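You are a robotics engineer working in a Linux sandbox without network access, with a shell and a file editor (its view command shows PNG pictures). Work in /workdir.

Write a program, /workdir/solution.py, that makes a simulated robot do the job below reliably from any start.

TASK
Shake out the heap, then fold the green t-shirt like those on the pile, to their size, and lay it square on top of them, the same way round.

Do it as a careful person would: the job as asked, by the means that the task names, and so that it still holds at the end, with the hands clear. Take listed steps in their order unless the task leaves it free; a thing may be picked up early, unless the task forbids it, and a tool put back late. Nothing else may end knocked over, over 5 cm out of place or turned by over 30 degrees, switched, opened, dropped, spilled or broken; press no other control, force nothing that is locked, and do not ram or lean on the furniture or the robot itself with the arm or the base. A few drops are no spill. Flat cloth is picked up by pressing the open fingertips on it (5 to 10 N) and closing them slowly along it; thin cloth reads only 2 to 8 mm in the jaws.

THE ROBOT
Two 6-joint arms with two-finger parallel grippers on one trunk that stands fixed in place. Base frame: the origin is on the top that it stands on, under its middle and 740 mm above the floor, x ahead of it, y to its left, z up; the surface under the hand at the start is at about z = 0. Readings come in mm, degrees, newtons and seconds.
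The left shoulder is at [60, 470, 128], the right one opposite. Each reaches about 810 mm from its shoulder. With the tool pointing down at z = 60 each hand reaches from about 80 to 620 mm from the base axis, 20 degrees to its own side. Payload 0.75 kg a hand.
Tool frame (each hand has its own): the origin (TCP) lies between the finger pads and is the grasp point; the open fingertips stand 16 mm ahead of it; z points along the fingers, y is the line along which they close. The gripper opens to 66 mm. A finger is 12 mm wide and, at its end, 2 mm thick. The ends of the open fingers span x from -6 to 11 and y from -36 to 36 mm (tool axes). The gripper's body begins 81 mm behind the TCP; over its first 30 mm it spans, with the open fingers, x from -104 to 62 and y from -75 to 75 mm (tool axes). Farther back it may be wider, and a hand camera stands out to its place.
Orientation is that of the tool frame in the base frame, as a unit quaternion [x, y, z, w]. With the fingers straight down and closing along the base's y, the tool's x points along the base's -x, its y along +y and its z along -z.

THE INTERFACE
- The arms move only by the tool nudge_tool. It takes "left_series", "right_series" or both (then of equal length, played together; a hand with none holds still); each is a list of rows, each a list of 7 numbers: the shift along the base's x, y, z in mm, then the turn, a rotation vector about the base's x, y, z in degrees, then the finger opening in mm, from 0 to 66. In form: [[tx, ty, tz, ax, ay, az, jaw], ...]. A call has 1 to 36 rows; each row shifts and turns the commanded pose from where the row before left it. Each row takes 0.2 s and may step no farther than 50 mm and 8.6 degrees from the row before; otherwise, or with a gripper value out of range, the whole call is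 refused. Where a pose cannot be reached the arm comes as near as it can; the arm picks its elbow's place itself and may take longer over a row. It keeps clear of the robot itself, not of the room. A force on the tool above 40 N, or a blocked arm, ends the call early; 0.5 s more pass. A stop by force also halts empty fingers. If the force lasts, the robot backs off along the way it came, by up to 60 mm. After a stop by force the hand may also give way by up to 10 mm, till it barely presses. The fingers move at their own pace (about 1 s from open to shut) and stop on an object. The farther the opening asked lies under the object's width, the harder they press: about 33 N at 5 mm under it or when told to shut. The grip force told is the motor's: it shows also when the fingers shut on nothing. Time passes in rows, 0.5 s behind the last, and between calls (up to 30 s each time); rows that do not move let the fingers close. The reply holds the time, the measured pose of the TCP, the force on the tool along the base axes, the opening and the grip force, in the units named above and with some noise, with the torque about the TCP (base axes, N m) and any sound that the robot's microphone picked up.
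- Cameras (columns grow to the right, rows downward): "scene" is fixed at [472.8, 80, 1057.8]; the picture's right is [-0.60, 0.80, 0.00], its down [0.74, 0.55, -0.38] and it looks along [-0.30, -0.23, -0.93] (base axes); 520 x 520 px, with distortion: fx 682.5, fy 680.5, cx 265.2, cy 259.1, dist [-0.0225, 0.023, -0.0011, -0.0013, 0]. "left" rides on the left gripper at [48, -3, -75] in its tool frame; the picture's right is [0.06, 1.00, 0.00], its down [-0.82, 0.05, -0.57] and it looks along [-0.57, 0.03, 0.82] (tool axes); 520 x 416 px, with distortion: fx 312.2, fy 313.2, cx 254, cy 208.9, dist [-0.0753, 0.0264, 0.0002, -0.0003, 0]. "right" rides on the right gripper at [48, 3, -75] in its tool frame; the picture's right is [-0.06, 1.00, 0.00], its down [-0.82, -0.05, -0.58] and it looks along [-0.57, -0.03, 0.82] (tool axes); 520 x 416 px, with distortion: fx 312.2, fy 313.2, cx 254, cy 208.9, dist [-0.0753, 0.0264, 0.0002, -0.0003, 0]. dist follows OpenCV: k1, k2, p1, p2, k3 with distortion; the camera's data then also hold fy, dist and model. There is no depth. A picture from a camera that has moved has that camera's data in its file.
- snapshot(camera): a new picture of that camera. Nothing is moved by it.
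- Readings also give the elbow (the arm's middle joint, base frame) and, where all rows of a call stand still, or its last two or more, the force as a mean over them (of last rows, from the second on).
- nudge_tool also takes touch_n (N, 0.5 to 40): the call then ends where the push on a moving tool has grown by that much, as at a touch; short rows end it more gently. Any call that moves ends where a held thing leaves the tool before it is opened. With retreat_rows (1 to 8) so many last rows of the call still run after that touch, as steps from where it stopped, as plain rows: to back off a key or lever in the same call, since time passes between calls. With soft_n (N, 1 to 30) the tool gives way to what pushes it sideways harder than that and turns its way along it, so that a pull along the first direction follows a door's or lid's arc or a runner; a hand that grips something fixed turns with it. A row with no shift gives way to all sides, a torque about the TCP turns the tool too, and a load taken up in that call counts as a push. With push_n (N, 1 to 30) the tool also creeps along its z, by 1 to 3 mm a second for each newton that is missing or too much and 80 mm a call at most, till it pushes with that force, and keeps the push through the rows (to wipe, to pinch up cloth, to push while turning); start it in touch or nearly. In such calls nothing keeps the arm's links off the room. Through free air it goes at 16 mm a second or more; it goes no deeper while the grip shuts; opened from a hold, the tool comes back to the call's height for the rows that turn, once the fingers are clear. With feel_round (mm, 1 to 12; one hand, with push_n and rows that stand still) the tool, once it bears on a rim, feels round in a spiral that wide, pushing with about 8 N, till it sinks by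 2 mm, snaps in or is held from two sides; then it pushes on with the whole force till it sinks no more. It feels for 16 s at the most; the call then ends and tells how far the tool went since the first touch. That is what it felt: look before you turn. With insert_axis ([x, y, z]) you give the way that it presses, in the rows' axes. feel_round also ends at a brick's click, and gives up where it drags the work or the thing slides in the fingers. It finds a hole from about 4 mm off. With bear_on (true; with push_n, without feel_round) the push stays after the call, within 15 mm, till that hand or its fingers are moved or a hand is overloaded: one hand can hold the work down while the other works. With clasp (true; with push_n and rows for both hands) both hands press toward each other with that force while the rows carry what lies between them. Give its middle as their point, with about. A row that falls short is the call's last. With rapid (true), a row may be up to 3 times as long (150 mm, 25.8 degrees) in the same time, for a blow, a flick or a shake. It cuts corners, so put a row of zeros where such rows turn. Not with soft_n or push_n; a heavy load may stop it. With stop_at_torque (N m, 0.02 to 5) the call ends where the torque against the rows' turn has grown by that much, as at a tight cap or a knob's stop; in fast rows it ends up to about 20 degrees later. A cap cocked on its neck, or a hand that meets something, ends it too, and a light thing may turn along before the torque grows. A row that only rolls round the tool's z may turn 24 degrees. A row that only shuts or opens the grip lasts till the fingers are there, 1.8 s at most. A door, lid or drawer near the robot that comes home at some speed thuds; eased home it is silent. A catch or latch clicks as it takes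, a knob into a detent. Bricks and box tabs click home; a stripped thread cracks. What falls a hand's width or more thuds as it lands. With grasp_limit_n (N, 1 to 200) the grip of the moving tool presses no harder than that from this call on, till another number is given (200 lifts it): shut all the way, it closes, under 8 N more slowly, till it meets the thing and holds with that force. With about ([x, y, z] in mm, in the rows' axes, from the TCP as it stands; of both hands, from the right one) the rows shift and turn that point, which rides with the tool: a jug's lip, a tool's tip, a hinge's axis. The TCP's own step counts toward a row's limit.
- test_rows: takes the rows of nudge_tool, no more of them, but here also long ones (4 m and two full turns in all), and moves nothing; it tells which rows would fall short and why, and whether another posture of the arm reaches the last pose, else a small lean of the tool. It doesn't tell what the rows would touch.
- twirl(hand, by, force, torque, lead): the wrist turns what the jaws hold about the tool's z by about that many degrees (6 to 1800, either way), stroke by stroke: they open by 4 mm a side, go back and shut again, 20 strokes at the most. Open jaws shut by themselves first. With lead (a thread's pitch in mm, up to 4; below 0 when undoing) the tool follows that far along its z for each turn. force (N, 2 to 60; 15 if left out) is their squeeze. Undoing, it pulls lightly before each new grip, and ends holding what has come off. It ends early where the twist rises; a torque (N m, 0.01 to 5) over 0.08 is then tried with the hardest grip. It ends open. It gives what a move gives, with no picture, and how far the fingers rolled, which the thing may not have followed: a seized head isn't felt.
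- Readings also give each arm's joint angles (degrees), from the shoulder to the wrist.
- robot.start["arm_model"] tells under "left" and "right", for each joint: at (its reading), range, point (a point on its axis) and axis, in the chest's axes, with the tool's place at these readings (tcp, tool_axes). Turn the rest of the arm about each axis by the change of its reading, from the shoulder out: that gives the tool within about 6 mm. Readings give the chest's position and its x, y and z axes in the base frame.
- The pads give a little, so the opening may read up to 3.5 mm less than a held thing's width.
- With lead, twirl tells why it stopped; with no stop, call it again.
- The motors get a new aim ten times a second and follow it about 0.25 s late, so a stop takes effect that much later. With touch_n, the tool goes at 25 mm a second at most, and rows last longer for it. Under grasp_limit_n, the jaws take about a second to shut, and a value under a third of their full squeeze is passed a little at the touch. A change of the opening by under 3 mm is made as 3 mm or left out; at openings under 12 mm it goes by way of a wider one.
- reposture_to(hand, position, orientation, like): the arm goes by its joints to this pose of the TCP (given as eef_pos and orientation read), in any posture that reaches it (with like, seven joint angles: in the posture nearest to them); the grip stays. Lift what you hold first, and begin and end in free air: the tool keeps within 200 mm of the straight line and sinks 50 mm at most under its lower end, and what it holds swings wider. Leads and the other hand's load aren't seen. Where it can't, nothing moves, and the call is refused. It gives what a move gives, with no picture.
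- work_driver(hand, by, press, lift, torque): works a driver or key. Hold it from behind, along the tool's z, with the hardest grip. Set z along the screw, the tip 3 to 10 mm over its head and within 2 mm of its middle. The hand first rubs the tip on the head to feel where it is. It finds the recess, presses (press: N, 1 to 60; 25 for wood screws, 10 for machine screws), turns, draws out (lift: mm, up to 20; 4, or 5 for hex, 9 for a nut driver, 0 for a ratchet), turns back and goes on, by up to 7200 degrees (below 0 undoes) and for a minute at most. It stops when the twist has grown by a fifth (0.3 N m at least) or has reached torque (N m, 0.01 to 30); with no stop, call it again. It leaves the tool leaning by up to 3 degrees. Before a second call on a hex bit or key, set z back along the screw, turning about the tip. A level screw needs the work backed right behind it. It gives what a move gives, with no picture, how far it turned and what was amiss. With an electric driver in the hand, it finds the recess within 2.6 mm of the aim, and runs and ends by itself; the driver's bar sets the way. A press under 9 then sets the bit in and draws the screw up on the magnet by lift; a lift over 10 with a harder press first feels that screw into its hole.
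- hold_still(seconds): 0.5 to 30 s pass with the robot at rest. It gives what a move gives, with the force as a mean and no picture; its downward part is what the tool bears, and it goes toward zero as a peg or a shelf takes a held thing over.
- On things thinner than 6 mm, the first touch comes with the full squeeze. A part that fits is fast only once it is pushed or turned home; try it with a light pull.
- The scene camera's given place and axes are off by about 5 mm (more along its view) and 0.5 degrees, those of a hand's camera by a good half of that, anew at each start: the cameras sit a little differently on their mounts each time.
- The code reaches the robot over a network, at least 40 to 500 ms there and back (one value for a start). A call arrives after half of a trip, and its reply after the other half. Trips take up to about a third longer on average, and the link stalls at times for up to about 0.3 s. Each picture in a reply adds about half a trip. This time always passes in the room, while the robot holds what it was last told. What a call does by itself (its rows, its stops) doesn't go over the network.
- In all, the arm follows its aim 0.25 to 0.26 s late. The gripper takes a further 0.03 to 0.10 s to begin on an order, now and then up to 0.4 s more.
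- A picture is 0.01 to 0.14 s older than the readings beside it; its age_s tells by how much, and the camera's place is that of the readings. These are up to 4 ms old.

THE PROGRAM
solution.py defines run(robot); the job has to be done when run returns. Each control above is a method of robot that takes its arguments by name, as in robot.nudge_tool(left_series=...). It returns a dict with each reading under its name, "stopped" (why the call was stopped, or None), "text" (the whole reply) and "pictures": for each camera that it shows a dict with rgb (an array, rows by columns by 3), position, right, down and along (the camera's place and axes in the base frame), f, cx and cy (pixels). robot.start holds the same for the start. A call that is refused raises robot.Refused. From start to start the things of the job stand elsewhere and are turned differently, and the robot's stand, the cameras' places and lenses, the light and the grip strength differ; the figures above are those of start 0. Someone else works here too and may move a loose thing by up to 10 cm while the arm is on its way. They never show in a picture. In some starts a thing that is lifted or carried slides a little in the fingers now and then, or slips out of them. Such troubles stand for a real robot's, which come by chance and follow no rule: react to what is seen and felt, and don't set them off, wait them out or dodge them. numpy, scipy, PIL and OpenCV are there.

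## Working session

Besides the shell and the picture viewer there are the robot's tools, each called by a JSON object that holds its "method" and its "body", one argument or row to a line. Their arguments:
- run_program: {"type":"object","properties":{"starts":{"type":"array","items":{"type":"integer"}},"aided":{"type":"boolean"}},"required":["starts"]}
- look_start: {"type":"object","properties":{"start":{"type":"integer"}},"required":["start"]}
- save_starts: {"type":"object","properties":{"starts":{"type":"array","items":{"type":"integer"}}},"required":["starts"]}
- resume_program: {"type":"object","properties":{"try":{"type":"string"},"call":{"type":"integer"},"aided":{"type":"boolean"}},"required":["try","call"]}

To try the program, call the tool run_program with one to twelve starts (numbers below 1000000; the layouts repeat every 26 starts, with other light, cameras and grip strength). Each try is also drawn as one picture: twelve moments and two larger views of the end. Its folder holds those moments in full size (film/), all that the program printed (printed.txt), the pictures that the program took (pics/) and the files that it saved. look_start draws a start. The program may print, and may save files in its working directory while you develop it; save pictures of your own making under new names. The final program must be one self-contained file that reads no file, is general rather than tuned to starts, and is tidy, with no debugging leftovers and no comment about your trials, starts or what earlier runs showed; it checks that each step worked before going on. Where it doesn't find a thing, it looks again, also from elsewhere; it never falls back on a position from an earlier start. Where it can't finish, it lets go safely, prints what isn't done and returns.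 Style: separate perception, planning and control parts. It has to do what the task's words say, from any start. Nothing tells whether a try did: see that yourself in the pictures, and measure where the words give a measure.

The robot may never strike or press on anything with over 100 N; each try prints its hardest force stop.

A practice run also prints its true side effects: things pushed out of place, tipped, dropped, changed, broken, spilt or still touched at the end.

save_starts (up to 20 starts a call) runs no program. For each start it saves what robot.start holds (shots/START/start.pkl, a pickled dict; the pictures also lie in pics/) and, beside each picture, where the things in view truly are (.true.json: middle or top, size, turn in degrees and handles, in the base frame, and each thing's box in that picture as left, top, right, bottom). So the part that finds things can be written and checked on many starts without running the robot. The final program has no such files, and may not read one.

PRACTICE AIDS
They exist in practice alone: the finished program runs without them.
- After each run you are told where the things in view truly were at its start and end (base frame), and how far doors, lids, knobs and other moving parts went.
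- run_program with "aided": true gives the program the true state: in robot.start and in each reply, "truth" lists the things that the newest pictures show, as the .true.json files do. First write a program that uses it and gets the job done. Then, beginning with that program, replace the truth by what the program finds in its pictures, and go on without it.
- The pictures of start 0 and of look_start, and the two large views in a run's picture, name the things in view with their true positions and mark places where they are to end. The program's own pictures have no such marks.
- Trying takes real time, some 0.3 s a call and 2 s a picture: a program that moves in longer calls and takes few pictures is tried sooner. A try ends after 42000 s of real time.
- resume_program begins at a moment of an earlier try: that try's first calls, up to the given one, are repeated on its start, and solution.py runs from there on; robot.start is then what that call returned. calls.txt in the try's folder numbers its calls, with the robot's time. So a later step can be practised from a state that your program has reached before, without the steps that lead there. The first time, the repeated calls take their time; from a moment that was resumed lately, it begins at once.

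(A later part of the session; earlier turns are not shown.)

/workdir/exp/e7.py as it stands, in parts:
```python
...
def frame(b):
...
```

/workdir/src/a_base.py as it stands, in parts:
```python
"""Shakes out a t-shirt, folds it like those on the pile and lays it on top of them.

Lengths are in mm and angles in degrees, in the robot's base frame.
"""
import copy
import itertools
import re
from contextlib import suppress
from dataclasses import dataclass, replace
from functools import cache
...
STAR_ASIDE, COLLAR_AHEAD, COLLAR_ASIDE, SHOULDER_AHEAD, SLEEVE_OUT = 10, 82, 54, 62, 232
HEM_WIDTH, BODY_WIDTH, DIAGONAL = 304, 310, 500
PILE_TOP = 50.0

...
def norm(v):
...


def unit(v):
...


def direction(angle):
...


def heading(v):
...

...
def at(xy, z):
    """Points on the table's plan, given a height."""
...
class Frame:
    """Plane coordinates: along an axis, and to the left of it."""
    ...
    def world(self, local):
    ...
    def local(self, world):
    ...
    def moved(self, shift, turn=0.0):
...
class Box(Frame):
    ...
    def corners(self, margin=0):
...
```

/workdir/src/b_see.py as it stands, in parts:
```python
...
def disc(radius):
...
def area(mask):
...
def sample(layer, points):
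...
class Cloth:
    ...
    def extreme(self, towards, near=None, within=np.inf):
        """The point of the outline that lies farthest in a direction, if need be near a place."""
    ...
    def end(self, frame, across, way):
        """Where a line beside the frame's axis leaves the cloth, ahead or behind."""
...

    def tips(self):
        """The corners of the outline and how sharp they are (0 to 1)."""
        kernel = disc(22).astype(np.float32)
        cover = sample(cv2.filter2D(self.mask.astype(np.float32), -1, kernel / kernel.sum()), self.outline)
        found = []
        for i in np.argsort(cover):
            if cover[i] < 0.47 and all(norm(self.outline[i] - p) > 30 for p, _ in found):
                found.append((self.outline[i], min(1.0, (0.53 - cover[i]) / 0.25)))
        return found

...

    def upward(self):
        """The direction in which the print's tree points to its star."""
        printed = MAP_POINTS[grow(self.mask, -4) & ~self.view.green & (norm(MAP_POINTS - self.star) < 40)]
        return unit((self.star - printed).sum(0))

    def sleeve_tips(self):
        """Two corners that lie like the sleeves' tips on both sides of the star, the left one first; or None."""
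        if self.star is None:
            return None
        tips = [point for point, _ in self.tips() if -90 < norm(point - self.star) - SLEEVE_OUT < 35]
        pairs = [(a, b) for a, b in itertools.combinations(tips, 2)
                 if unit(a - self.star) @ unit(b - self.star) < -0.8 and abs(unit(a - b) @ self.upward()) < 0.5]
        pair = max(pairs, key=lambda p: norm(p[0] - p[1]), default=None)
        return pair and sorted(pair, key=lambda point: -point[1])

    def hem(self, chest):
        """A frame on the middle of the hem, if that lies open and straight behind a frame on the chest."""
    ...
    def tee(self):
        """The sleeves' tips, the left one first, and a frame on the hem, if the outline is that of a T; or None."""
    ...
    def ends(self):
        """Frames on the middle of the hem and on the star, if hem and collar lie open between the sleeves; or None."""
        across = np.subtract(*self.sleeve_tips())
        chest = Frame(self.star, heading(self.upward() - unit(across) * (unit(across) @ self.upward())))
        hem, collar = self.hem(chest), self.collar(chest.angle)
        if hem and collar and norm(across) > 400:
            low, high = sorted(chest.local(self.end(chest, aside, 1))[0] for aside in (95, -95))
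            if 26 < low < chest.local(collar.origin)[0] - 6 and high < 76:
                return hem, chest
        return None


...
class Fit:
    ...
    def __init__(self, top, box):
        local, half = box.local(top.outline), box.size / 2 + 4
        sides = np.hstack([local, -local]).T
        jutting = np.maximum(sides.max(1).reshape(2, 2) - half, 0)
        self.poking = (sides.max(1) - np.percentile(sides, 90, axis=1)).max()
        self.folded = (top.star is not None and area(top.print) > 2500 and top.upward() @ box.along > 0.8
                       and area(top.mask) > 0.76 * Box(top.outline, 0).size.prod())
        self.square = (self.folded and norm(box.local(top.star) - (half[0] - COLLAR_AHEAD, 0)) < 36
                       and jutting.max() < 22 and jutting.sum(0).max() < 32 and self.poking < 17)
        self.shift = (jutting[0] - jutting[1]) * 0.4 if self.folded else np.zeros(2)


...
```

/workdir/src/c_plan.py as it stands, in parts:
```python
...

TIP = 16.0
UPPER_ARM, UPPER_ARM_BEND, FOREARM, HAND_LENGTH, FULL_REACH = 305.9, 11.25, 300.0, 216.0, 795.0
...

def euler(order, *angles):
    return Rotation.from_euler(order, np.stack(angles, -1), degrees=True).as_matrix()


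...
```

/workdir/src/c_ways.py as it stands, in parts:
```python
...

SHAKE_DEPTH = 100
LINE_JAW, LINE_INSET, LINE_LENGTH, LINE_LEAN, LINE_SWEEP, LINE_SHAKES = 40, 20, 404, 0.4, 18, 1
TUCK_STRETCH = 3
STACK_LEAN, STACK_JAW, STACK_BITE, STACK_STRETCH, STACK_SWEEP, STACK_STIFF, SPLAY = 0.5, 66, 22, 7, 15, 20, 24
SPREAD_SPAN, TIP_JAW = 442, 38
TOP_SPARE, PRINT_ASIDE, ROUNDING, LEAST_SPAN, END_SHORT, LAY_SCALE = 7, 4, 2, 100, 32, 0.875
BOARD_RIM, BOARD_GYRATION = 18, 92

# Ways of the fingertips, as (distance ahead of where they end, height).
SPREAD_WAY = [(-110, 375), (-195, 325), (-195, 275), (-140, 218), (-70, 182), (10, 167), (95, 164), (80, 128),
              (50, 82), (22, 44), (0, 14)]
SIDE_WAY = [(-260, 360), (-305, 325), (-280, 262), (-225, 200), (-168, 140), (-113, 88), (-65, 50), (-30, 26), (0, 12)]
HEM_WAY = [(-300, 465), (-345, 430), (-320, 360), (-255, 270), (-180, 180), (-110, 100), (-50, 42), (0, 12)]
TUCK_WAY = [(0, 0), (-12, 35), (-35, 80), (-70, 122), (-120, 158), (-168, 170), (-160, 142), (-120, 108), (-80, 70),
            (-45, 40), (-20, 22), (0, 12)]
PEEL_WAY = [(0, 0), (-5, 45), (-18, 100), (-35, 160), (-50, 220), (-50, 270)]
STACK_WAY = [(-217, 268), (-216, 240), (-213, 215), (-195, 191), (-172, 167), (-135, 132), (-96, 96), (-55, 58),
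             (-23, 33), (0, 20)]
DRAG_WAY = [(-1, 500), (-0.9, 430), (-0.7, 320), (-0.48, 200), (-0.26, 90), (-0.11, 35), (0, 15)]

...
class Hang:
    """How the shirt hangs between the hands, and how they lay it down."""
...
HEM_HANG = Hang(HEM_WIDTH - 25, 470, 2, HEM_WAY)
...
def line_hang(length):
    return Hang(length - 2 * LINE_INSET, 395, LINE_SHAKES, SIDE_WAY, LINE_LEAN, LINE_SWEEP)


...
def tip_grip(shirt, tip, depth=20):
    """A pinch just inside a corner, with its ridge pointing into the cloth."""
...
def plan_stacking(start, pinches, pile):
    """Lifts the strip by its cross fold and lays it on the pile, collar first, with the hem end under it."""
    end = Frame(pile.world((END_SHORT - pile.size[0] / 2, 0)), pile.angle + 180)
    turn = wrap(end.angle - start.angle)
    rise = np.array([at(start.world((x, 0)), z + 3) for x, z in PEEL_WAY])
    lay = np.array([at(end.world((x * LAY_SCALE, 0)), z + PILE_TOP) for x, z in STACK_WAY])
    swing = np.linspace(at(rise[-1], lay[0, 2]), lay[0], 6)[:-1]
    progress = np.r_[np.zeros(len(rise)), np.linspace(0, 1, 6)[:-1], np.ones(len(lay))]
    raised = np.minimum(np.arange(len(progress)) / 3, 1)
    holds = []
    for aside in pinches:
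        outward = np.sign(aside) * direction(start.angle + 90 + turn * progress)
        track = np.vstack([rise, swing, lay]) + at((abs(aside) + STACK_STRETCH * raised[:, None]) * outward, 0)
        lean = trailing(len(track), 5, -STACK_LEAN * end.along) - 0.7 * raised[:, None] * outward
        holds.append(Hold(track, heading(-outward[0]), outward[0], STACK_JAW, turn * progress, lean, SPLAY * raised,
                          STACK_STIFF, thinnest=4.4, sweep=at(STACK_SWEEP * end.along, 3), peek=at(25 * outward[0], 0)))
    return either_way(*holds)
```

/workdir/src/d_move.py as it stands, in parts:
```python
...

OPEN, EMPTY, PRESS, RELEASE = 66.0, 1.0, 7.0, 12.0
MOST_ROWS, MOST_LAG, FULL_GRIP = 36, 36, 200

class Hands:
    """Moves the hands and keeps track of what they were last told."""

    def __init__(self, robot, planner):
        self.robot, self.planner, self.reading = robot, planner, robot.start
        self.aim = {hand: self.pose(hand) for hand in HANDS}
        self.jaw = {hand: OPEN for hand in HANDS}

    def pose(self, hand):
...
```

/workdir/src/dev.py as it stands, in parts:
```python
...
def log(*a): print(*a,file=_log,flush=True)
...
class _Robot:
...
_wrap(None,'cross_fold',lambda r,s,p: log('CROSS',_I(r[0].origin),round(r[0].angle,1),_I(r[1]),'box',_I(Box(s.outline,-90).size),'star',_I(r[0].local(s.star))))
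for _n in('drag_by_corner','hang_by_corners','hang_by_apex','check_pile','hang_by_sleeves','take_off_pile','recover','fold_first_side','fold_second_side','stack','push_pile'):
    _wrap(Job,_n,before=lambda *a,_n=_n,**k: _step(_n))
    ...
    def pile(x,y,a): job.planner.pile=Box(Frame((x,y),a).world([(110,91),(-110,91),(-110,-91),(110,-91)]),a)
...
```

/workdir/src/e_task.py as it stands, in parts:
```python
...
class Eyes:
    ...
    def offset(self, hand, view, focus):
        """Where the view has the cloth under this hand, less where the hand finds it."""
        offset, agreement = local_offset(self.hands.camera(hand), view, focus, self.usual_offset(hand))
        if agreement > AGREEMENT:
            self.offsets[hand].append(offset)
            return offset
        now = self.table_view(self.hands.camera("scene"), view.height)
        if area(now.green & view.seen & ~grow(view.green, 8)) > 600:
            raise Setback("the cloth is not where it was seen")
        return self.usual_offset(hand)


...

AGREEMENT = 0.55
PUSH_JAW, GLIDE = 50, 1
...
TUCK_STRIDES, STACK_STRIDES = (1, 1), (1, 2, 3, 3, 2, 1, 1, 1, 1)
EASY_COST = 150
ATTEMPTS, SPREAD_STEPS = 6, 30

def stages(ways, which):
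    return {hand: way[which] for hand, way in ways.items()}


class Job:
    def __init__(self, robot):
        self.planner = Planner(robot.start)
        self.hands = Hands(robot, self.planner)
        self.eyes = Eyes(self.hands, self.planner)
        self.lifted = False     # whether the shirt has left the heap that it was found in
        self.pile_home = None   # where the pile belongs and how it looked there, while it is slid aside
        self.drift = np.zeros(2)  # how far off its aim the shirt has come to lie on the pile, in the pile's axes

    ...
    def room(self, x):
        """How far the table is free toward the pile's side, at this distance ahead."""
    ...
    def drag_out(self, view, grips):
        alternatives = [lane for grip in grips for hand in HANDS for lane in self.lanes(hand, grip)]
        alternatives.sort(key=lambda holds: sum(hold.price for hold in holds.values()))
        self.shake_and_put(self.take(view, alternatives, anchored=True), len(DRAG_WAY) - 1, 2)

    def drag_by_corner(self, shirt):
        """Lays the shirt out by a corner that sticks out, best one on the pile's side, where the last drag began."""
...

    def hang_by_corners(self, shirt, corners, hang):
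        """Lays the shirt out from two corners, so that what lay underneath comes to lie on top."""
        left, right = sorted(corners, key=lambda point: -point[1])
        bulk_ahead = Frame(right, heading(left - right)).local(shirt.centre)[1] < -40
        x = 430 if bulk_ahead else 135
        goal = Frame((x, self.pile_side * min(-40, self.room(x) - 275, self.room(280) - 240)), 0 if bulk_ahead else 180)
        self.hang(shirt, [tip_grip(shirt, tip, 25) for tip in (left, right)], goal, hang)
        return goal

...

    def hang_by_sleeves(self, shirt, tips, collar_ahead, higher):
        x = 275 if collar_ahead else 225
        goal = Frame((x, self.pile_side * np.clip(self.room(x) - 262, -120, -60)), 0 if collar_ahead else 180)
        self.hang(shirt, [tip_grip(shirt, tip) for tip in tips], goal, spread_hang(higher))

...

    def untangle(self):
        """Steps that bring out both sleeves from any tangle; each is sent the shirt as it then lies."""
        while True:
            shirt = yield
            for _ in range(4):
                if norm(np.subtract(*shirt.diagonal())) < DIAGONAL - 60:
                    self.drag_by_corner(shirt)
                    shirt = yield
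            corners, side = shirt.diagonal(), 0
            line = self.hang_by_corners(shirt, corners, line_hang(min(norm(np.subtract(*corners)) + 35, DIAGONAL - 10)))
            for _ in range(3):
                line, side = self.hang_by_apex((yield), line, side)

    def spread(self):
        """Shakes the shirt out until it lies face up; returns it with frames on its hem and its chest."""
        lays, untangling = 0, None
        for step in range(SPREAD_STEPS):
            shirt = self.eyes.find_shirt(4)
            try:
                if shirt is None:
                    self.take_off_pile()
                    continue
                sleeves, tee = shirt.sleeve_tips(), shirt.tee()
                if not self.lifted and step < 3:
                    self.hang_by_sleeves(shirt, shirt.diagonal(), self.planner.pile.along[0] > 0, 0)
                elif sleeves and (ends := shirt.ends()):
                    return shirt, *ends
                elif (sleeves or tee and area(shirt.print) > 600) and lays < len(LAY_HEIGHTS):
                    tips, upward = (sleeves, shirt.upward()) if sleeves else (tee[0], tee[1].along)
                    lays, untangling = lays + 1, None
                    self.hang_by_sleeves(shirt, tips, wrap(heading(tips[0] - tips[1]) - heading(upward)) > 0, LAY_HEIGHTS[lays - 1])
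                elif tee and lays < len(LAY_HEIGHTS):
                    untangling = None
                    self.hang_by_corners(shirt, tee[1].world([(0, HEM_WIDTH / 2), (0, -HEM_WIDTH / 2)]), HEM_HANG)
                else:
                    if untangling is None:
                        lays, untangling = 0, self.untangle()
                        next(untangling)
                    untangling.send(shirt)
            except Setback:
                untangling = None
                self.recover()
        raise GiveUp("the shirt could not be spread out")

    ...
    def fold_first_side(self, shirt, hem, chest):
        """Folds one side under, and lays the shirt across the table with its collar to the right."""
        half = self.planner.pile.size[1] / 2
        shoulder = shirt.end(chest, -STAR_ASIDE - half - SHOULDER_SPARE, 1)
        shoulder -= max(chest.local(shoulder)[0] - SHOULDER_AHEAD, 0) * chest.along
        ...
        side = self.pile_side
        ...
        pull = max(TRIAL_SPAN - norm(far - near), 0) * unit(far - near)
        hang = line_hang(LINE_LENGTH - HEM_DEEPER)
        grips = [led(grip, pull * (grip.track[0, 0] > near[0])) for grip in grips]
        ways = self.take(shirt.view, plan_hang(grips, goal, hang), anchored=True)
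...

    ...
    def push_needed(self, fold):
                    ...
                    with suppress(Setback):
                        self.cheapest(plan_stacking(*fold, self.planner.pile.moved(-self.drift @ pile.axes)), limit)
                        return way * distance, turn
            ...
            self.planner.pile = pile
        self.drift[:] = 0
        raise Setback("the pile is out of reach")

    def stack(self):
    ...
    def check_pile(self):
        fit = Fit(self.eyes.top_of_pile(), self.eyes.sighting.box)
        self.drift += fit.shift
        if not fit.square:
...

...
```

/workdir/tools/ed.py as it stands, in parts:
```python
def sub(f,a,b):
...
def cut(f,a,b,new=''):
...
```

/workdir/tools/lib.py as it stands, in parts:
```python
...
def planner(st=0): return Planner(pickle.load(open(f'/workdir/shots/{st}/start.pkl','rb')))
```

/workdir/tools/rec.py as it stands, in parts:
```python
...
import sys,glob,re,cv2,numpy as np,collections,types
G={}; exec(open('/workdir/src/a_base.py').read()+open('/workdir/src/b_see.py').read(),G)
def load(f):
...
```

```bash
cd /workdir/tools && cat > _e.py <<'E'
from ed import *
cut('e_task.py','    def hang_by_corners(self','    def hang_by_sleeves(','''    def hang_by_corners(self, shirt, corners, hang=None):
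        """Lays the shirt out from two corners, with what lay underneath on top; returns a frame on their line."""
        left, right = sorted(corners, key=lambda point: -point[1])
        hang = hang or line_hang(np.clip(norm(left - right) + 30, 200, DIAGONAL - 10))
        bulk_ahead = Frame(right, heading(left - right)).local(shirt.centre)[1] < -40
        x = 430 if bulk_ahead else np.interp(hang.span, (280, 450), (135, 170))
        y = self.pile_side * min(-40, self.room(x) - hang.span / 2 - 45, self.room(280) - 240)
        goal = Frame((x, y), 0 if bulk_ahead else 180)
        self.hang(shirt, [tip_grip(shirt, tip, 25) for tip in (left, right)], goal, hang)
        return goal

''')
cut('e_task.py','    def untangle(self','    def spread(','''    def untangle(self):
        """Steps that bring out both sleeves, face up, from any tangle; each is sent the shirt as it then lies.

        Laid out from its diagonal, the shirt is a triangle with a sleeve at its apex. If one end of
        that line was a bunch instead of a corner, the other end and the apex are the hem's corners.
        """
        shirt = yield
        while True:
            for _ in range(4):
                if shirt.length() < DIAGONAL - 60:
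                    self.drag_by_corner(shirt)
                    shirt = yield
            line = self.hang_by_corners(shirt, shirt.diagonal())
            shirt = yield
            if shirt.star is None and shirt.lies_open():
                line = self.hang_by_corners(shirt, shirt.triangle(line)[1:])
                shirt = yield
            apex, near, far = shirt.triangle(line)
            hem_ends = [end for end in (near, far) if abs(norm(end - apex) - HEM_WIDTH + 10) < 40]
            if shirt.star is not None or shirt.lies_open():
                self.hang_by_corners(shirt, (apex, far), line_hang(np.clip(norm(far - apex) + 30, 200, 2 * SLEEVE_OUT + 5)))
            elif hem_ends:
                self.hang_by_corners(shirt, (apex, max(hem_ends, key=shirt.sharpness)), HEM_HANG)
            else:
                self.drag_by_corner(shirt)
            shirt = yield

''')
cut('e_task.py','                elif tee and lays < len','                        lays, untangling = 0, self.untangle()','''                else:
                    if untangling is None or tee:
''')
sub('e_task.py','''(tee[0], tee[1].along)''','''(tee[0], tee[1].along)''')
cut('b_see.py','    def tips(self','    def upward(','''    def sharpness(self, points):
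        """How sharp a corner the outline has at these points: 0 where it is straight, 1 at a right angle."""
        kernel = disc(22).astype(np.float32)
        return (0.53 - sample(cv2.filter2D(self.mask.astype(np.float32), -1, kernel / kernel.sum()), points)) / 0.25

    def tips(self):
        """The corners of the outline and how sharp they are (0 to 1)."""
        sharpness, found = self.sharpness(self.outline), []
        for i in np.argsort(-sharpness):
            if sharpness[i] > 0.24 and all(norm(self.outline[i] - p) > 30 for p, _ in found):
                found.append((self.outline[i], min(1.0, sharpness[i])))
        return found

    def diagonal(self):
        """The two sharp corners that lie farthest apart, the left one first; of a T, a sleeve and a corner of the hem."""
        if tee := self.tee():
            (left, _), hem = tee
            return left, max(hem.world([(0, HEM_WIDTH / 2), (0, -HEM_WIDTH / 2)]), key=lambda point: norm(point - left))
        tips = self.tips() + [(self.extreme(towards), 0) for towards in direction(np.array([90, -90]))]
        pair = max(itertools.combinations(tips, 2), key=lambda p: norm(p[0][0] - p[1][0]) + 40 * (p[0][1] + p[1][1]))
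        return sorted((point for point, _ in pair), key=lambda point: -point[1])

    def length(self):
        return 2 * cv2.minEnclosingCircle(self.outline.astype(np.float32))[1]

    def lies_open(self):
        return area(self.mask) > 79000 and self.length() > DIAGONAL - 45

    def triangle(self, line):
        """The corner that lies farthest behind a line across the cloth, and the line's ends, the nearer one first."""
        apex = self.extreme(-line.along)
        ends = [self.extreme(unit(way * line.across + line.along), line.world((0, 230 * way)), 120) for way in (1, -1)]
        return apex, *sorted(ends, key=lambda end: norm(end - apex))

''')
sub('b_see.py','''        pairs = [(a, b) for a, b in itertools.combinations(tips, 2)
                 if unit''','''        pairs = [(a, b) for a, b in itertools.combinations(tips, 2) if norm(a - b) > 402
                 and unit''')
sub('b_see.py','if hem and collar and norm(across) > 400:','if hem and collar:')
sub('dev.py',"'hang_by_apex',","")
# landing bias
sub('e_task.py',"self.drift = np.zeros(2)  # how far off its aim the shirt has come to lie on the pile, in the pile's axes","self.drift = np.array(DRIFT)  # how far off its aim the shirt comes to lie on the pile")
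sub('e_task.py',"EASY_COST = 150","DRIFT = -5.0, -4.0\nEASY_COST = 150")
sub('e_task.py',"self.planner.pile.moved(-self.drift @ pile.axes)","self.planner.pile.moved(-self.drift)")
sub('e_task.py',"pile.moved(-self.drift @ pile.axes)","pile.moved(-self.drift)")
sub('e_task.py',"self.drift[:] = 0","self.drift[:] = DRIFT")
sub('e_task.py',"self.drift += fit.shift","self.drift += fit.shift @ self.planner.pile.axes")
E
python _e.py; cat > _c.py <<'E'
import numpy as np
from rec import G,load
for r,s,k,g in [('035',61953,98,((135,140),180)),('035',61953,182,((135,140),180)),('035',61953,239,((135,140),180)),('035',61953,346,((135,140),180)),('035',61953,392,((430,40),0)),('035',61953,198,((135,140),180)),('035',61953,361,((135,140),180)),('035',61953,213,((135,140),180)),('035',61953,273,((135,140),180)),('035',61953,290,((135,140),180)),('035',61953,306,((135,140),180)),('028',31,93,((135,-80),180)),('028',29,73,((135,-80),180)),('028',29,114,((135,-80),180)),('030',3569,147,((135,140),180))]:
    c=load(f'/workdir/runs/{r}_start{s}/look_{k:03d}.png'); a,n,f=c.triangle(G['Frame'](*g))
    print(s,k,int(G['area'](c.mask)/1000),int(c.length()),c.lies_open(),'star' if c.star is not None else '-','S' if c.sleeve_tips() else '-','T' if c.tee() else '-',np.round([a,n,f]).astype(int).tolist(),int(G['norm'](a-n)),int(G['norm'](a-f)),c.sharpness([a,n,f]).round(2),np.round(c.diagonal()).astype(int).tolist())
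E
python _c.py
```

```text
61953 98 73 425 False - - - [[356, 94], [75, -13], [102, 372]] 300 377 [0.71 0.41 0.33] [[142, 390], [114, -28]]
61953 182 91 506 True - - - [[424, 224], [114, 383], [123, -97]] 348 440 [0.22 0.91 1.  ] [[116, 386], [128, -102]]
61953 239 94 516 True - - - [[412, 252], [109, 375], [85, -104]] 327 483 [0.6  0.62 0.66] [[114, 380], [86, -106]]
61953 346 77 492 False - - - [[378, 215], [104, 377], [112, -103]] 318 414 [0.66 1.13 0.74] [[108, 382], [142, -106]]
61953 392 94 512 True star S - [[122, -49], [446, -208], [423, 268]] 361 436 [0.02 1.09 0.93] [[424, 268], [448, -208]]
61953 198 102 506 True - - T [[436, 254], [116, 365], [108, -93]] 338 477 [0.81 0.66 0.7 ] [[102, 346], [406, -38]]
61953 361 94 482 True - - T [[418, 238], [114, 335], [112, -94]] 319 452 [0.5  1.2  0.91] [[116, 338], [378, -59]]
61953 213 112 469 True - - - [[492, 111], [120, 5], [109, 292]] 386 423 [0.17 0.36 1.03] [[110, 294], [432, -42]]
61953 273 116 486 True - - T [[470, 174], [104, 265], [129, -17]] 376 390 [0.21 0.44 0.38] [[392, 378], [129, -28]]
61953 290 106 473 True star - - [[454, 106], [138, 242], [137, -115]] 344 386 [0.07 0.68 0.42] [[138, 244], [438, -122]]
61953 306 69 424 False star S T [[378, -39], [206, -149], [198, 242]] 203 333 [0.7  0.16 0.51] [[310, 254], [143, -85]]
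31 93 71 443 False - - - [[346, -88], [126, 113], [78, -295]] 297 338 [0.87 0.95 0.11] [[128, 116], [200, -322]]
29 73 65 408 False star - - [[422, -102], [126, -193], [145, 132]] 309 362 [0.83 0.5  0.26] [[234, 184], [272, -210]]
29 114 77 490 False star - - [[400, -14], [135, 194], [119, -282]] 337 388 [0.93 1.38 0.2 ] [[136, 196], [136, -292]]
3569 147 77 486 False - - - [[364, 212], [123, 341], [124, -119]] 273 408 [0.65 0.66 0.93] [[132, 348], [126, -122]]
```

```bash
cd /workdir/tools && cat > _e.py <<'E'
from ed import *
sub('b_see.py','area(self.mask) > 79000 and self.length() > DIAGONAL - 45','area(self.mask) > 74000 and self.length() > DIAGONAL - 35')
sub('e_task.py','if shirt.length() < DIAGONAL - 60:','if shirt.length() < DIAGONAL - 45:')
E
python _e.py; grep -n -B7 -A6 "held thing left" ../runs/035_start61953/log.txt | cut -c1-190 | head -18; sed -n 36,41p ../runs/035_start61953/calls.txt | cut -c1-300; for d in ../runs/035_*; do grep -A22 "STEP fold_first" $d/log.txt | grep -B1 "^shake" | head -1 | cut -d'|' -f2- ; done
```

```text
31-  shut #36 t79.6 w1120 | l [186,-41,9] c[184,-44,9,2,0,22] F[0,4,9] w3.6/6 | r [334,-18,8] c[334,-21,10,0,0,0] F[-2,-1,10] w4.2/23
32-     strain 1
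33-carry #37 t80.9 w1175 | l [193,-32,6] c[188,-40,21,2,0,11] F[1,2,1] w2.4 | r [438,-14,8] c[449,-19,21,0,0,11] F[-10,-10,0] w3.9
34-     strain 17
35-     strain 17
36-     strain 17
37-     strain 17
38:     ! stopped in row 16 (left hand): the held thing left the tool; the commanded pose is now the measured one
39:SETBACK in play : stopped in row 16 (left hand): the held thing left the tool; the commanded pose is now the measured one
40-STEP recover
41-  plan cost inf cpu 0.0
42-  plan cost inf cpu 0.0
43-  plan cost 108.0 cpu 0.8 ('r', [260, -100, 0, 0, 0], [260, 220, 0, 48, 0])
44-carry #41 t90.9 w1418 | r [264,-124,494] c[260,-130,500,0,48,0] F[0,0,-5] w3.6
45-shake #42 t94.0 w1485 | l [328,438,220] c[330,440,220,-6,0,0] F[4,0,3] w65.7 | r [260,-129,502] c[260,-130,500,0,48,0] F[-4,-3,-10] w3.6
36 79.6 s nudge_tool
37 80.9 s nudge_tool
38 85.1 s nudge_tool
39 86.3 s nudge_tool
40 90.2 s nudge_tool
41 90.9 s nudge_tool
 l [285,80,382] c[285,83,397,75,-24,-22] F[3,-6,6] w3.5 | r [288,-270,391] c[285,-273,400,90,0,22] F[-4,0,-6] w3.5
 l [288,76,384] c[285,83,396,75,-24,-22] F[4,-7,6] w3.1 | r [287,-269,388] c[285,-273,400,90,0,22] F[-1,0,-4] w3.5
 l [288,270,392] c[285,273,399,-90,0,22] F[-3,0,-5] w4.0 | r [289,-76,380] c[285,-83,396,-75,24,-22] F[2,3,-2] w3.7
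 l [289,77,387] c[285,83,400,75,-24,-22] F[3,-7,5] w3.0 | r [285,-269,393] c[285,-273,400,90,0,22] F[-2,0,-4] w3.0
 l [289,76,378] c[285,83,393,75,-24,-22] F[3,-5,4] w4.0 | r [285,-269,390] c[285,-273,400,90,0,22] F[-2,1,-5] w3.6
 l [289,274,389] c[285,277,401,-90,0,22] F[-2,0,-5] w3.5 | r [288,-73,390] c[285,-79,401,-75,24,-22] F[4,6,6] w2.1
 l [288,271,389] c[285,273,398,-90,0,22] F[-1,0,-4] w3.8 | r [291,-77,393] c[285,-83,400,-75,24,-22] F[4,6,7] w3.8
 l [289,269,387] c[285,273,397,-90,12,0] F[1,-3,2] w4.8 | r [289,-72,391] c[285,-83,402,150,-36,11] F[4,6,6] w2.4
 l [288,75,382] c[285,83,396,75,-24,-22] F[4,-5,4] w3.2 | r [287,-272,391] c[285,-273,402,90,0,22] F[-2,-1,-6] w3.0
 l [289,76,383] c[285,83,394,75,-24,-22] F[4,-6,5] w2.9 | r [283,-272,393] c[285,-273,399,90,0,22] F[-4,-1,-6] w3.4
 l [287,78,387] c[285,83,399,75,-24,-22] F[4,-6,6] w2.9 | r [287,-271,385] c[285,-273,395,90,0,22] F[-1,0,-4] w3.5
 l [289,78,385] c[285,83,398,75,-24,-22] F[4,-6,6] w3.4 | r [290,-274,395] c[285,-273,403,90,0,22] F[-2,0,-5] w3.6
```

```bash
cd /workdir/tools && cat > _c.py <<'E'
import glob,re,ast,numpy as np
for d in sorted(glob.glob('/workdir/runs/0[23]*_start*/log.txt')):
    t=open(d).read()
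    for m in re.finditer(r'strain (\S+)\ncarry .*?\| l (\[.*?\]) c(\[.*?\]) F\S+ w(\S+) \| r (\[.*?\]) c(\[.*?\]) F\S+ w(\S+)\n\s*strain (\S+)',t):
        s=float(m[8])-float(m[1])
        if s>11: print(d.split('/')[3],int(s),m[2],m[4],m[5],m[7],'slip' if 'held thing' in t[m.end():m.end()+600] else '')
E
python _c.py
```

```text
026_start10 111 [362,-47,7] 3.0 [221,-15,6] 5.3 
026_start13 90 [365,-12,-1] 3.2 [195,6,9] 3.2 
026_start13 67 [375,17,2] 3.8 [183,-8,12] 3.8 
026_start13 41 [382,18,1] 3.5 [165,-3,10] 4.1 
026_start23 15 [420,47,8] 3.2 [175,25,1] 3.4 
026_start6 55 [380,-55,6] 3.2 [159,-32,9] 4.3 
026_start8 79 [384,218,4] 3.6 [222,211,13] 6.7 
026_start9 68 [390,3,5] 2.8 [206,13,7] 5.0 
026_start9 20 [393,52,8] 3.0 [169,7,10] 3.6 
028_start32 60 [363,-94,2] 3.4 [165,-26,13] 2.9 slip
028_start32 62 [369,-63,2] 4.0 [167,-18,13] 4.2 
029_start3487 58 [386,-26,6] 3.4 [187,9,9] 3.8 
029_start4871 17 [420,48,6] 3.1 [179,24,7] 3.5 
029_start6312 13 [419,-23,0] 3.5 [176,15,8] 3.5 
029_start8372 74 [393,-35,3] 3.7 [218,-17,11] 4.7 
029_start8778 52 [392,-20,2] 3.5 [181,2,6] 3.8 
029_start9944 62 [394,-75,8] 3.9 [211,-13,12] 4.8 
029_start9963 74 [390,-2,3] 3.6 [216,10,3] 4.4 
030_start10250 75 [375,-41,2] 3.5 [182,-29,6] 4.6 
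030_start6369 14 [416,-9,5] 3.8 [159,4,3] 2.9 
030_start7722 108 [357,-96,5] 3.8 [226,-36,14] 4.8 
030_start8940 40 [421,-18,3] 3.5 [198,-6,10] 3.8 
035_start15557 66 [383,5,5] 3.5 [197,0,8] 4.5 
035_start27437 17 [184,25,5] 4.6 [422,0,6] 4.0 
035_start54905 79 [233,79,8] 3.5 [399,86,13] 4.2 
035_start61953 16 [193,-32,6] 2.4 [438,-14,8] 3.9 slip
035_start70872 79 [389,-12,2] 3.5 [200,15,8] 3.8 
```

```bash
cd /workdir/tools && cat > _e.py <<'E'
from ed import *
cut('a_base.py','"""Shakes out','import copy','''"""Shakes out a t-shirt, folds it like those on the pile and lays it on top of them.

The heap is lifted by its sleeves, shaken and laid down face up. One side after the other is folded
under, to the width of the pile. The strip is then lifted by its cross fold and laid on the pile
with the hem end underneath. Each result is looked at; after a setback the shirt is shaken out anew.

Lengths are in mm and angles in degrees, in the robot's base frame.
"""
''')
sub('a_base.py','''HEM_WIDTH, BODY_WIDTH, DIAGONAL = 304, 310, 500
''','''HEM_WIDTH, BODY_WIDTH = 304, 310
SIDE_LENGTH = 404  # from the hem to a shoulder
DIAGONAL = 500     # from a corner of the hem to the opposite sleeve's tip
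PRINT_ASIDE = 4    # of the whole print, to the left of the middle
''')
cut('c_plan.py','TIP = 16.0','def euler(','''TIP = 16.0  # the fingertips, ahead of the TCP
UPPER_ARM, UPPER_ARM_BEND, FOREARM, HAND_LENGTH, FULL_REACH = 305.9, 11.25, 300.0, 216.0, 795.0
# Balls that enclose a hand: their places in tool axes, from the fingertips, and their radii.
HAND_BALLS = np.array([[0, 22, -21, 12], [0, -22, -21, 12], [0, 28, -61, 20], [0, -28, -61, 20],
                       [0, 55, -113, 24], [0, -55, -113, 24], [0, 0, -130, 46], [0, 0, -176, 42],
                       [0, 0, -216, 46], [-60, 0, -131, 26], [-92, 0, -136, 32], [44, 0, -104, 20]], float)
BALL_RADII = np.r_[HAND_BALLS[:, 3], 48, 45, 42, 40, 40, 40]  # with those along the forearm
ARM_FOOT = (118, 84), (58, 165)  # cylinders under a shoulder: radius and height
ROOM_BACK, ROOM_FRONT, ROOM_SIDE = -190, 555, 548  # the space over the table that the arms keep to
PILE_MARGIN, HAND_GAP = 16, 14
APPROACH, HOVER = 130, 45  # heights on the way down to a pinch
ATTITUDES = np.stack(np.meshgrid(np.arange(0, 360, 15.0), np.arange(-60, 61, 12.0), np.arange(-66, 67, 11.0),
                                 indexing="ij"), -1)
STEP_PRICES = 1.2, 0.3, 0.8  # of a step in yaw, roll and tilt
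FORBIDDEN = 1e4


''')
cut('c_ways.py','SHAKE_DEPTH = 100','# Ways of the fingertips','''SHAKE_DEPTH = 100
SPREAD_SPAN, TIP_JAW = 442, 38  # between the pinches on the sleeves; the opening for a pinch at a corner

# The long folds.
LINE_JAW, LINE_INSET = 40, 20   # the opening for a pinch, and how far inside the edge it is set
HEM_DEEPER, TUCK_DEEPER = 8, 4  # how much deeper the hem is taken, for the first and the second side
LINE_LEAN, LINE_SWEEP = 0.4, 18
HEM_SPARE, SHOULDER_SPARE, TUCK_SPARE = -2, -3, 3  # how far outside the finished edge the lines are taken
TUCK_STRETCH = 3

# The cross fold.
STACK_JAW, STACK_BITE, LEAST_SPAN = 66, 22, 100  # the opening; how far it takes in a flap; between the pinches
STACK_LEAN, STACK_SWEEP, STACK_STRETCH, STACK_SPLAY, STACK_STIFFNESS = 0.5, 15, 7, 24, 20
ROUNDING, TOP_SPARE = 2, 7  # the cloth that a long fold and the cross fold use up
END_SHORT = 32              # how far inside the pile's edge the fingers let go

BOARD_RIM, BOARD_GYRATION = 18, 92  # how far the pile's board stands out, and its radius of gyration

''')
sub('c_ways.py','Hang(length - 2 * LINE_INSET, 395, LINE_SHAKES,','Hang(length - 2 * LINE_INSET, 395, 1,')
cut('c_ways.py','STACK_WAY = [','DRAG_WAY','''STACK_WAY = [(-190, 268), (-189, 240), (-186, 215), (-171, 191), (-150, 167), (-118, 132), (-84, 96), (-48, 58),
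             (-20, 33), (0, 20)]
''')
sub('c_ways.py','(x * LAY_SCALE, 0)','(x, 0)')
sub('c_ways.py','''(-0.11, 35), (0, 15)]''','''(-0.11, 35), (0, 15)]  # in lengths''')
sub('c_ways.py','''lean, SPLAY * raised,
                          STACK_STIFF, thinnest=4.4, sweep=at(STACK_SWEEP * end.along, 3), peek=at(25 * outward[0], 0)))''','''lean,
                          STACK_SPLAY * raised, STACK_STIFFNESS, thinnest=4.4, sweep=at(STACK_SWEEP * end.along, 3),
                          peek=at(25 * outward[0], 0)))''')
sub('e_task.py','LINE_LENGTH - HEM_DEEPER','SIDE_LENGTH - HEM_DEEPER')
cut('d_move.py','OPEN, EMPTY, PRESS','class Hands','''OPEN, EMPTY, RELEASE = 66.0, 1.0, 12.0  # openings: the widest, the most that empty fingers read, what frees the cloth
PRESS, FULL_GRIP = 7.0, 200             # newtons: on the cloth for a pinch; the grip limit that is none
MOST_ROWS, MOST_LAG = 36, 36


''')
cut('e_task.py','AGREEMENT = 0.55','def stages(','''ATTEMPTS, SPREAD_STEPS = 5, 30
LAY_HEIGHTS = -16, -30, 6, -22, -6  # changes to the spreading stroke, tried in turn until the collar lies open
TRIAL_SPAN, TRIAL_STRAIN, LOOSE_GRIPS = 260, 24, (12, 6, 3)
TUCK_STRIDES, STACK_STRIDES = (1, 1), (1, 2, 3, 3, 2, 1, 1, 1, 1)
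DRIFT = -5.0, -4.0       # how far off its aim the shirt tends to come to lie on the pile
EASY_COST = 150          # above this, the pile is better slid nearer for the stacking
PUSH_JAW, GLIDE = 50, 1  # the opening for that, and the force on the table


''')
sub('e_task.py','if agreement > AGREEMENT:','if agreement > 0.55:')
sub('e_task.py','''        self.lifted = False     # whether the shirt has left the heap that it was found in
        self.pile_home = None   # where''','''        self.lifted = False           # whether the shirt has left the heap that it was found in
        self.pile_home = None         # where''')
sub('b_see.py','top.upward() @ box.along > 0.8','top.upward() @ box.along > 0.92')
E
python _e.py; python make.py final; awk 'length>120' ../solution.py | wc -l; awk 'length>128{print FILENAME": "length": "$0}' ../src/[a-e]_*.py; python -m pyflakes ../solution.py 2>&1 | head; cat > _c.py <<'E'
import glob,cv2,numpy as np,re
from rec import G
o=[]
for f in sorted(glob.glob('/workdir/runs/03[05]_start*/top_1.png')):
    im=cv2.imread(f)[...,::-1].copy(); red=(im==(255,0,0)).all(-1); im=cv2.inpaint(im,red.astype(np.uint8),2,cv2.INPAINT_NS)
    P=G['MAP_POINTS']-(240,0); m=np.dstack([150-P[...,1],160-P[...,0]]).astype(np.float32)
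    v=G['TopView'].__new__(G['TopView']); v.rgb=cv2.remap(im,m,None,cv2.INTER_LINEAR); v.green=G['grow'](G['grow'](G['is_green'](v.rgb),-2),2); v.seen=v.rgb.any(-1); v.table_light=np.percentile(v.rgb.mean(-1)[v.seen&~v.green],60)
    c=G['Cloth'](v,G['regions'](v.green,9000)[0]); b=G['Box'](c.outline,0)
    if c.star is not None: print(f.split('/')[3],'up %.0f print %.0f box %.0f'%(G['heading'](c.upward()),G['heading'](c.star-G['MAP_POINTS'][c.print].mean(0)),b.angle),b.size.round(),'star',b.local(c.star).round())
E
python _c.py
```

```text
23
../src/c_plan.py: 135:         cost = tightness(self.slack(hand, poses)[0]) + norm(poses[:, 4:]) / 10 + abs(spin) / 60 + 5 * slant + FORBIDDEN * (slant > 0.9)
../src/c_ways.py: 133:     return Hold(at([end + (LINE_INSET + deeper) * inward], 0), heading(inward), inward, LINE_JAW + deeper, stiffness=2, thinnest=2.3)
../src/d_move.py: 135:                 raised = [shifted(self.aim[hand], at(back * homeward, APPROACH - self.aim[hand][2])) for back in (0, 25, -25, 50, -50)]
../src/e_task.py: 132:                     self.hang_by_sleeves(shirt, tips, wrap(heading(tips[0] - tips[1]) - heading(upward)) > 0, LAY_HEIGHTS[lays - 1])
../src/e_task.py: 132:         grips = [line_grip(shirt.end(edge, 0.7 * centre + 0.3 * (half + spare) + half + spare + TUCK_SPARE, way), -way * edge.along,
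python3.13: No module named pyflakes
030_start10212 up 8 print 8 box 2 [223. 205.] star [ 25. -12.]
030_start10250 up 7 print 6 box 6 [219. 205.] star [38.  9.]
030_start1171 up -11 print -11 box -6 [255. 224.] star [ 39. -16.]
030_start118 up 7 print 4 box 4 [229. 192.] star [34. -7.]
030_start3569 up -5 print -7 box 0 [222. 216.] star [44. -2.]
030_start583 up -2 print -2 box 0 [208. 190.] star [33. -3.]
030_start6369 up -1 print -3 box 0 [216. 192.] star [37.  4.]
030_start6556 up -1 print -1 box 0 [228. 192.] star [40.  6.]
030_start7722 up 6 print 5 box 0 [216. 194.] star [35. 20.]
030_start7928 up -5 print -5 box -1 [227. 218.] star [33.  5.]
030_start8940 up -0 print -3 box 1 [226. 201.] star [ 35. -17.]
035_start15557 up 2 print 3 box 2 [218. 210.] star [31. 13.]
035_start237 up 6 print 4 box 5 [211. 198.] star [23. 14.]
035_start27437 up -5 print -6 box -1 [214. 189.] star [ 38. -14.]
035_start42522 up 3 print 1 box 0 [212. 202.] star [27.  8.]
035_start53056 up 6 print 3 box 6 [207. 198.] star [31. -3.]
035_start54905 up -0 print -1 box -4 [232. 197.] star [32. 14.]
035_start59808 up -9 print -12 box -6 [243. 208.] star [34. -2.]
035_start61953 up 7 print 2 box 2 [234. 205.] star [31. 24.]
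035_start70872 up -0 print -2 box 2 [216. 194.] star [ 37. -17.]
035_start71290 up 3 print 2 box 0 [228. 192.] star [32.  1.]
035_start73057 up 2 print 1 box 3 [227. 203.] star [46. -0.]
035_start91381 up 6 print 4 box 4 [221. 212.] star [31. 16.]
```

```bash
cd /workdir/tools && sed -i 's/^ROUNDING, TOP_SPARE = 2, 7 /ROUNDING, TOP_SPARE = 2, 9 /' ../src/c_ways.py; awk 'length>120{print FILENAME":"FNR": "$0}' ../src/[a-e]_*.py | cut -c8-; sed -n '/    def spread/,/    def recover/p' ../src/e_task.py
```

```text
b_see.py:97:         green = cv2.morphologyEx(cv2.morphologyEx(green, cv2.MORPH_OPEN, np.ones((3, 3))), cv2.MORPH_CLOSE, np.ones((9, 9)))
b_see.py:173:             left, right = (self.extreme(frame.along, frame.world((COLLAR_AHEAD, side * COLLAR_ASIDE)), 38) for side in (1, -1))
b_see.py:213:         """The two sharp corners that lie farthest apart, the left one first; of a T, a sleeve and a corner of the hem."""
c_plan.py:224:             limits.append(beyond(norm(np.maximum(abs(self.pile.local(plan)) - self.pile.size / 2 - PILE_MARGIN, 0)), PILE_TOP))
c_plan.py:258:         for index in zip(*np.unravel_index(np.argsort(sum(np.ix_(*costs)) + crowding, axis=None)[:100], crowding.shape)):
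c_plan.py:263:         if len(holds) == 2 and total(found[0]) < FORBIDDEN and gaps(*(way.balls for way in found[0].values())).min() < 30:
c_plan.py:279:             detours = np.random.default_rng(0).normal(size=(len(scales), 6)) * (12, 10, 14, 14, 18, 14) * scales[:, None]
c_plan.py:303:         """The cost and the pose from which the hand's camera sees this point from close above, just past the fingertips."""
c_plan.py:310:         cost = tightness(self.slack(hand, poses)[0]) + norm(poses[:, 4:]) / 10 + abs(spin) / 60 + 5 * slant + FORBIDDEN * (slant > 0.9)
c_ways.py:79:     return Hold(at([end + (LINE_INSET + deeper) * inward], 0), heading(inward), inward, LINE_JAW + deeper, stiffness=2, thinnest=2.3)
c_ways.py:96:     spans = np.r_[span + (0.88 * hang.span - span) * shares[:-1] ** (1.5 if span < 0.88 * hang.span else 0.3), hang.span]
c_ways.py:101:         lift = at(middle + (top - middle) * shares[:, None] + outward[lead:-len(hang.way)] * spans[:, None] / 2, heights)
c_ways.py:102:         lay = [at(goal.world((x, 0)) + (shift, 0) + outward[-1] * (hang.span - 12 * (z > 250)) / 2, z) for x, z in hang.way]
d_move.py:89:                                                    orientation=list(Rotation.from_matrix(axes).as_quat()), like=list(resting))
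d_move.py:203:                 raised = [shifted(self.aim[hand], at(back * homeward, APPROACH - self.aim[hand][2])) for back in (0, 25, -25, 50, -50)]
e_task.py:227:         """Carries the cloth to the end of the ways and lets go; the last legs may be steered, each in so many strides."""
e_task.py:241:         self.shake_and_put(self.take(shirt.view, plan_hang(grips, goal, hang), anchored=True), len(hang.way), hang.shakes)
e_task.py:263:         self.drag_out(shirt.view, [replace(tip_grip(shirt, tip[0]), price=merit(tips[0]) - merit(tip)) for tip in tips[:6]])
e_task.py:311:                 self.hang_by_corners(shirt, (apex, far), line_hang(np.clip(norm(far - apex) + 30, 200, 2 * SLEEVE_OUT + 5)))
e_task.py:335:                     self.hang_by_sleeves(shirt, tips, wrap(heading(tips[0] - tips[1]) - heading(upward)) > 0, LAY_HEIGHTS[lays - 1])
e_task.py:365:         grips = [line_grip(shirt.end(hem, -half - HEM_SPARE, -1), hem.along, HEM_DEEPER), line_grip(shoulder, -chest.along)]
e_task.py:403:         centres = corner - HEM_WIDTH / 2, edge.local(collar.origin)[1] if collar else edge.local(shirt.star)[1] - STAR_ASIDE
e_task.py:404:         grips = [line_grip(shirt.end(edge, 0.7 * centre + 0.3 * (half + spare) + half + spare + TUCK_SPARE, way), -way * edge.along,
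    def spread(self):
        """Shakes the shirt out until it lies face up; returns it with frames on its hem and its chest."""
        lays, untangling = 0, None
        for step in range(SPREAD_STEPS):
            shirt = self.eyes.find_shirt(4)
            try:
                if shirt is None:
                    self.take_off_pile()
                    continue
                sleeves, tee = shirt.sleeve_tips(), shirt.tee()
                if not self.lifted and step < 3:
                    self.hang_by_sleeves(shirt, shirt.diagonal(), self.planner.pile.along[0] > 0, 0)
                elif sleeves and (ends := shirt.ends()):
                    return shirt, *ends
                elif (sleeves or tee and area(shirt.print) > 600) and lays < len(LAY_HEIGHTS):
                    tips, upward = (sleeves, shirt.upward()) if sleeves else (tee[0], tee[1].along)
                    lays, untangling = lays + 1, None
                    self.hang_by_sleeves(shirt, tips, wrap(heading(tips[0] - tips[1]) - heading(upward)) > 0, LAY_HEIGHTS[lays - 1])
                else:
                    if untangling is None or tee:
                        lays, untangling = 0, self.untangle()
                        next(untangling)
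                    untangling.send(shirt)
            except Setback:
                untangling = None
                self.recover()
        raise GiveUp("the shirt could not be spread out")

    def recover(self):
```

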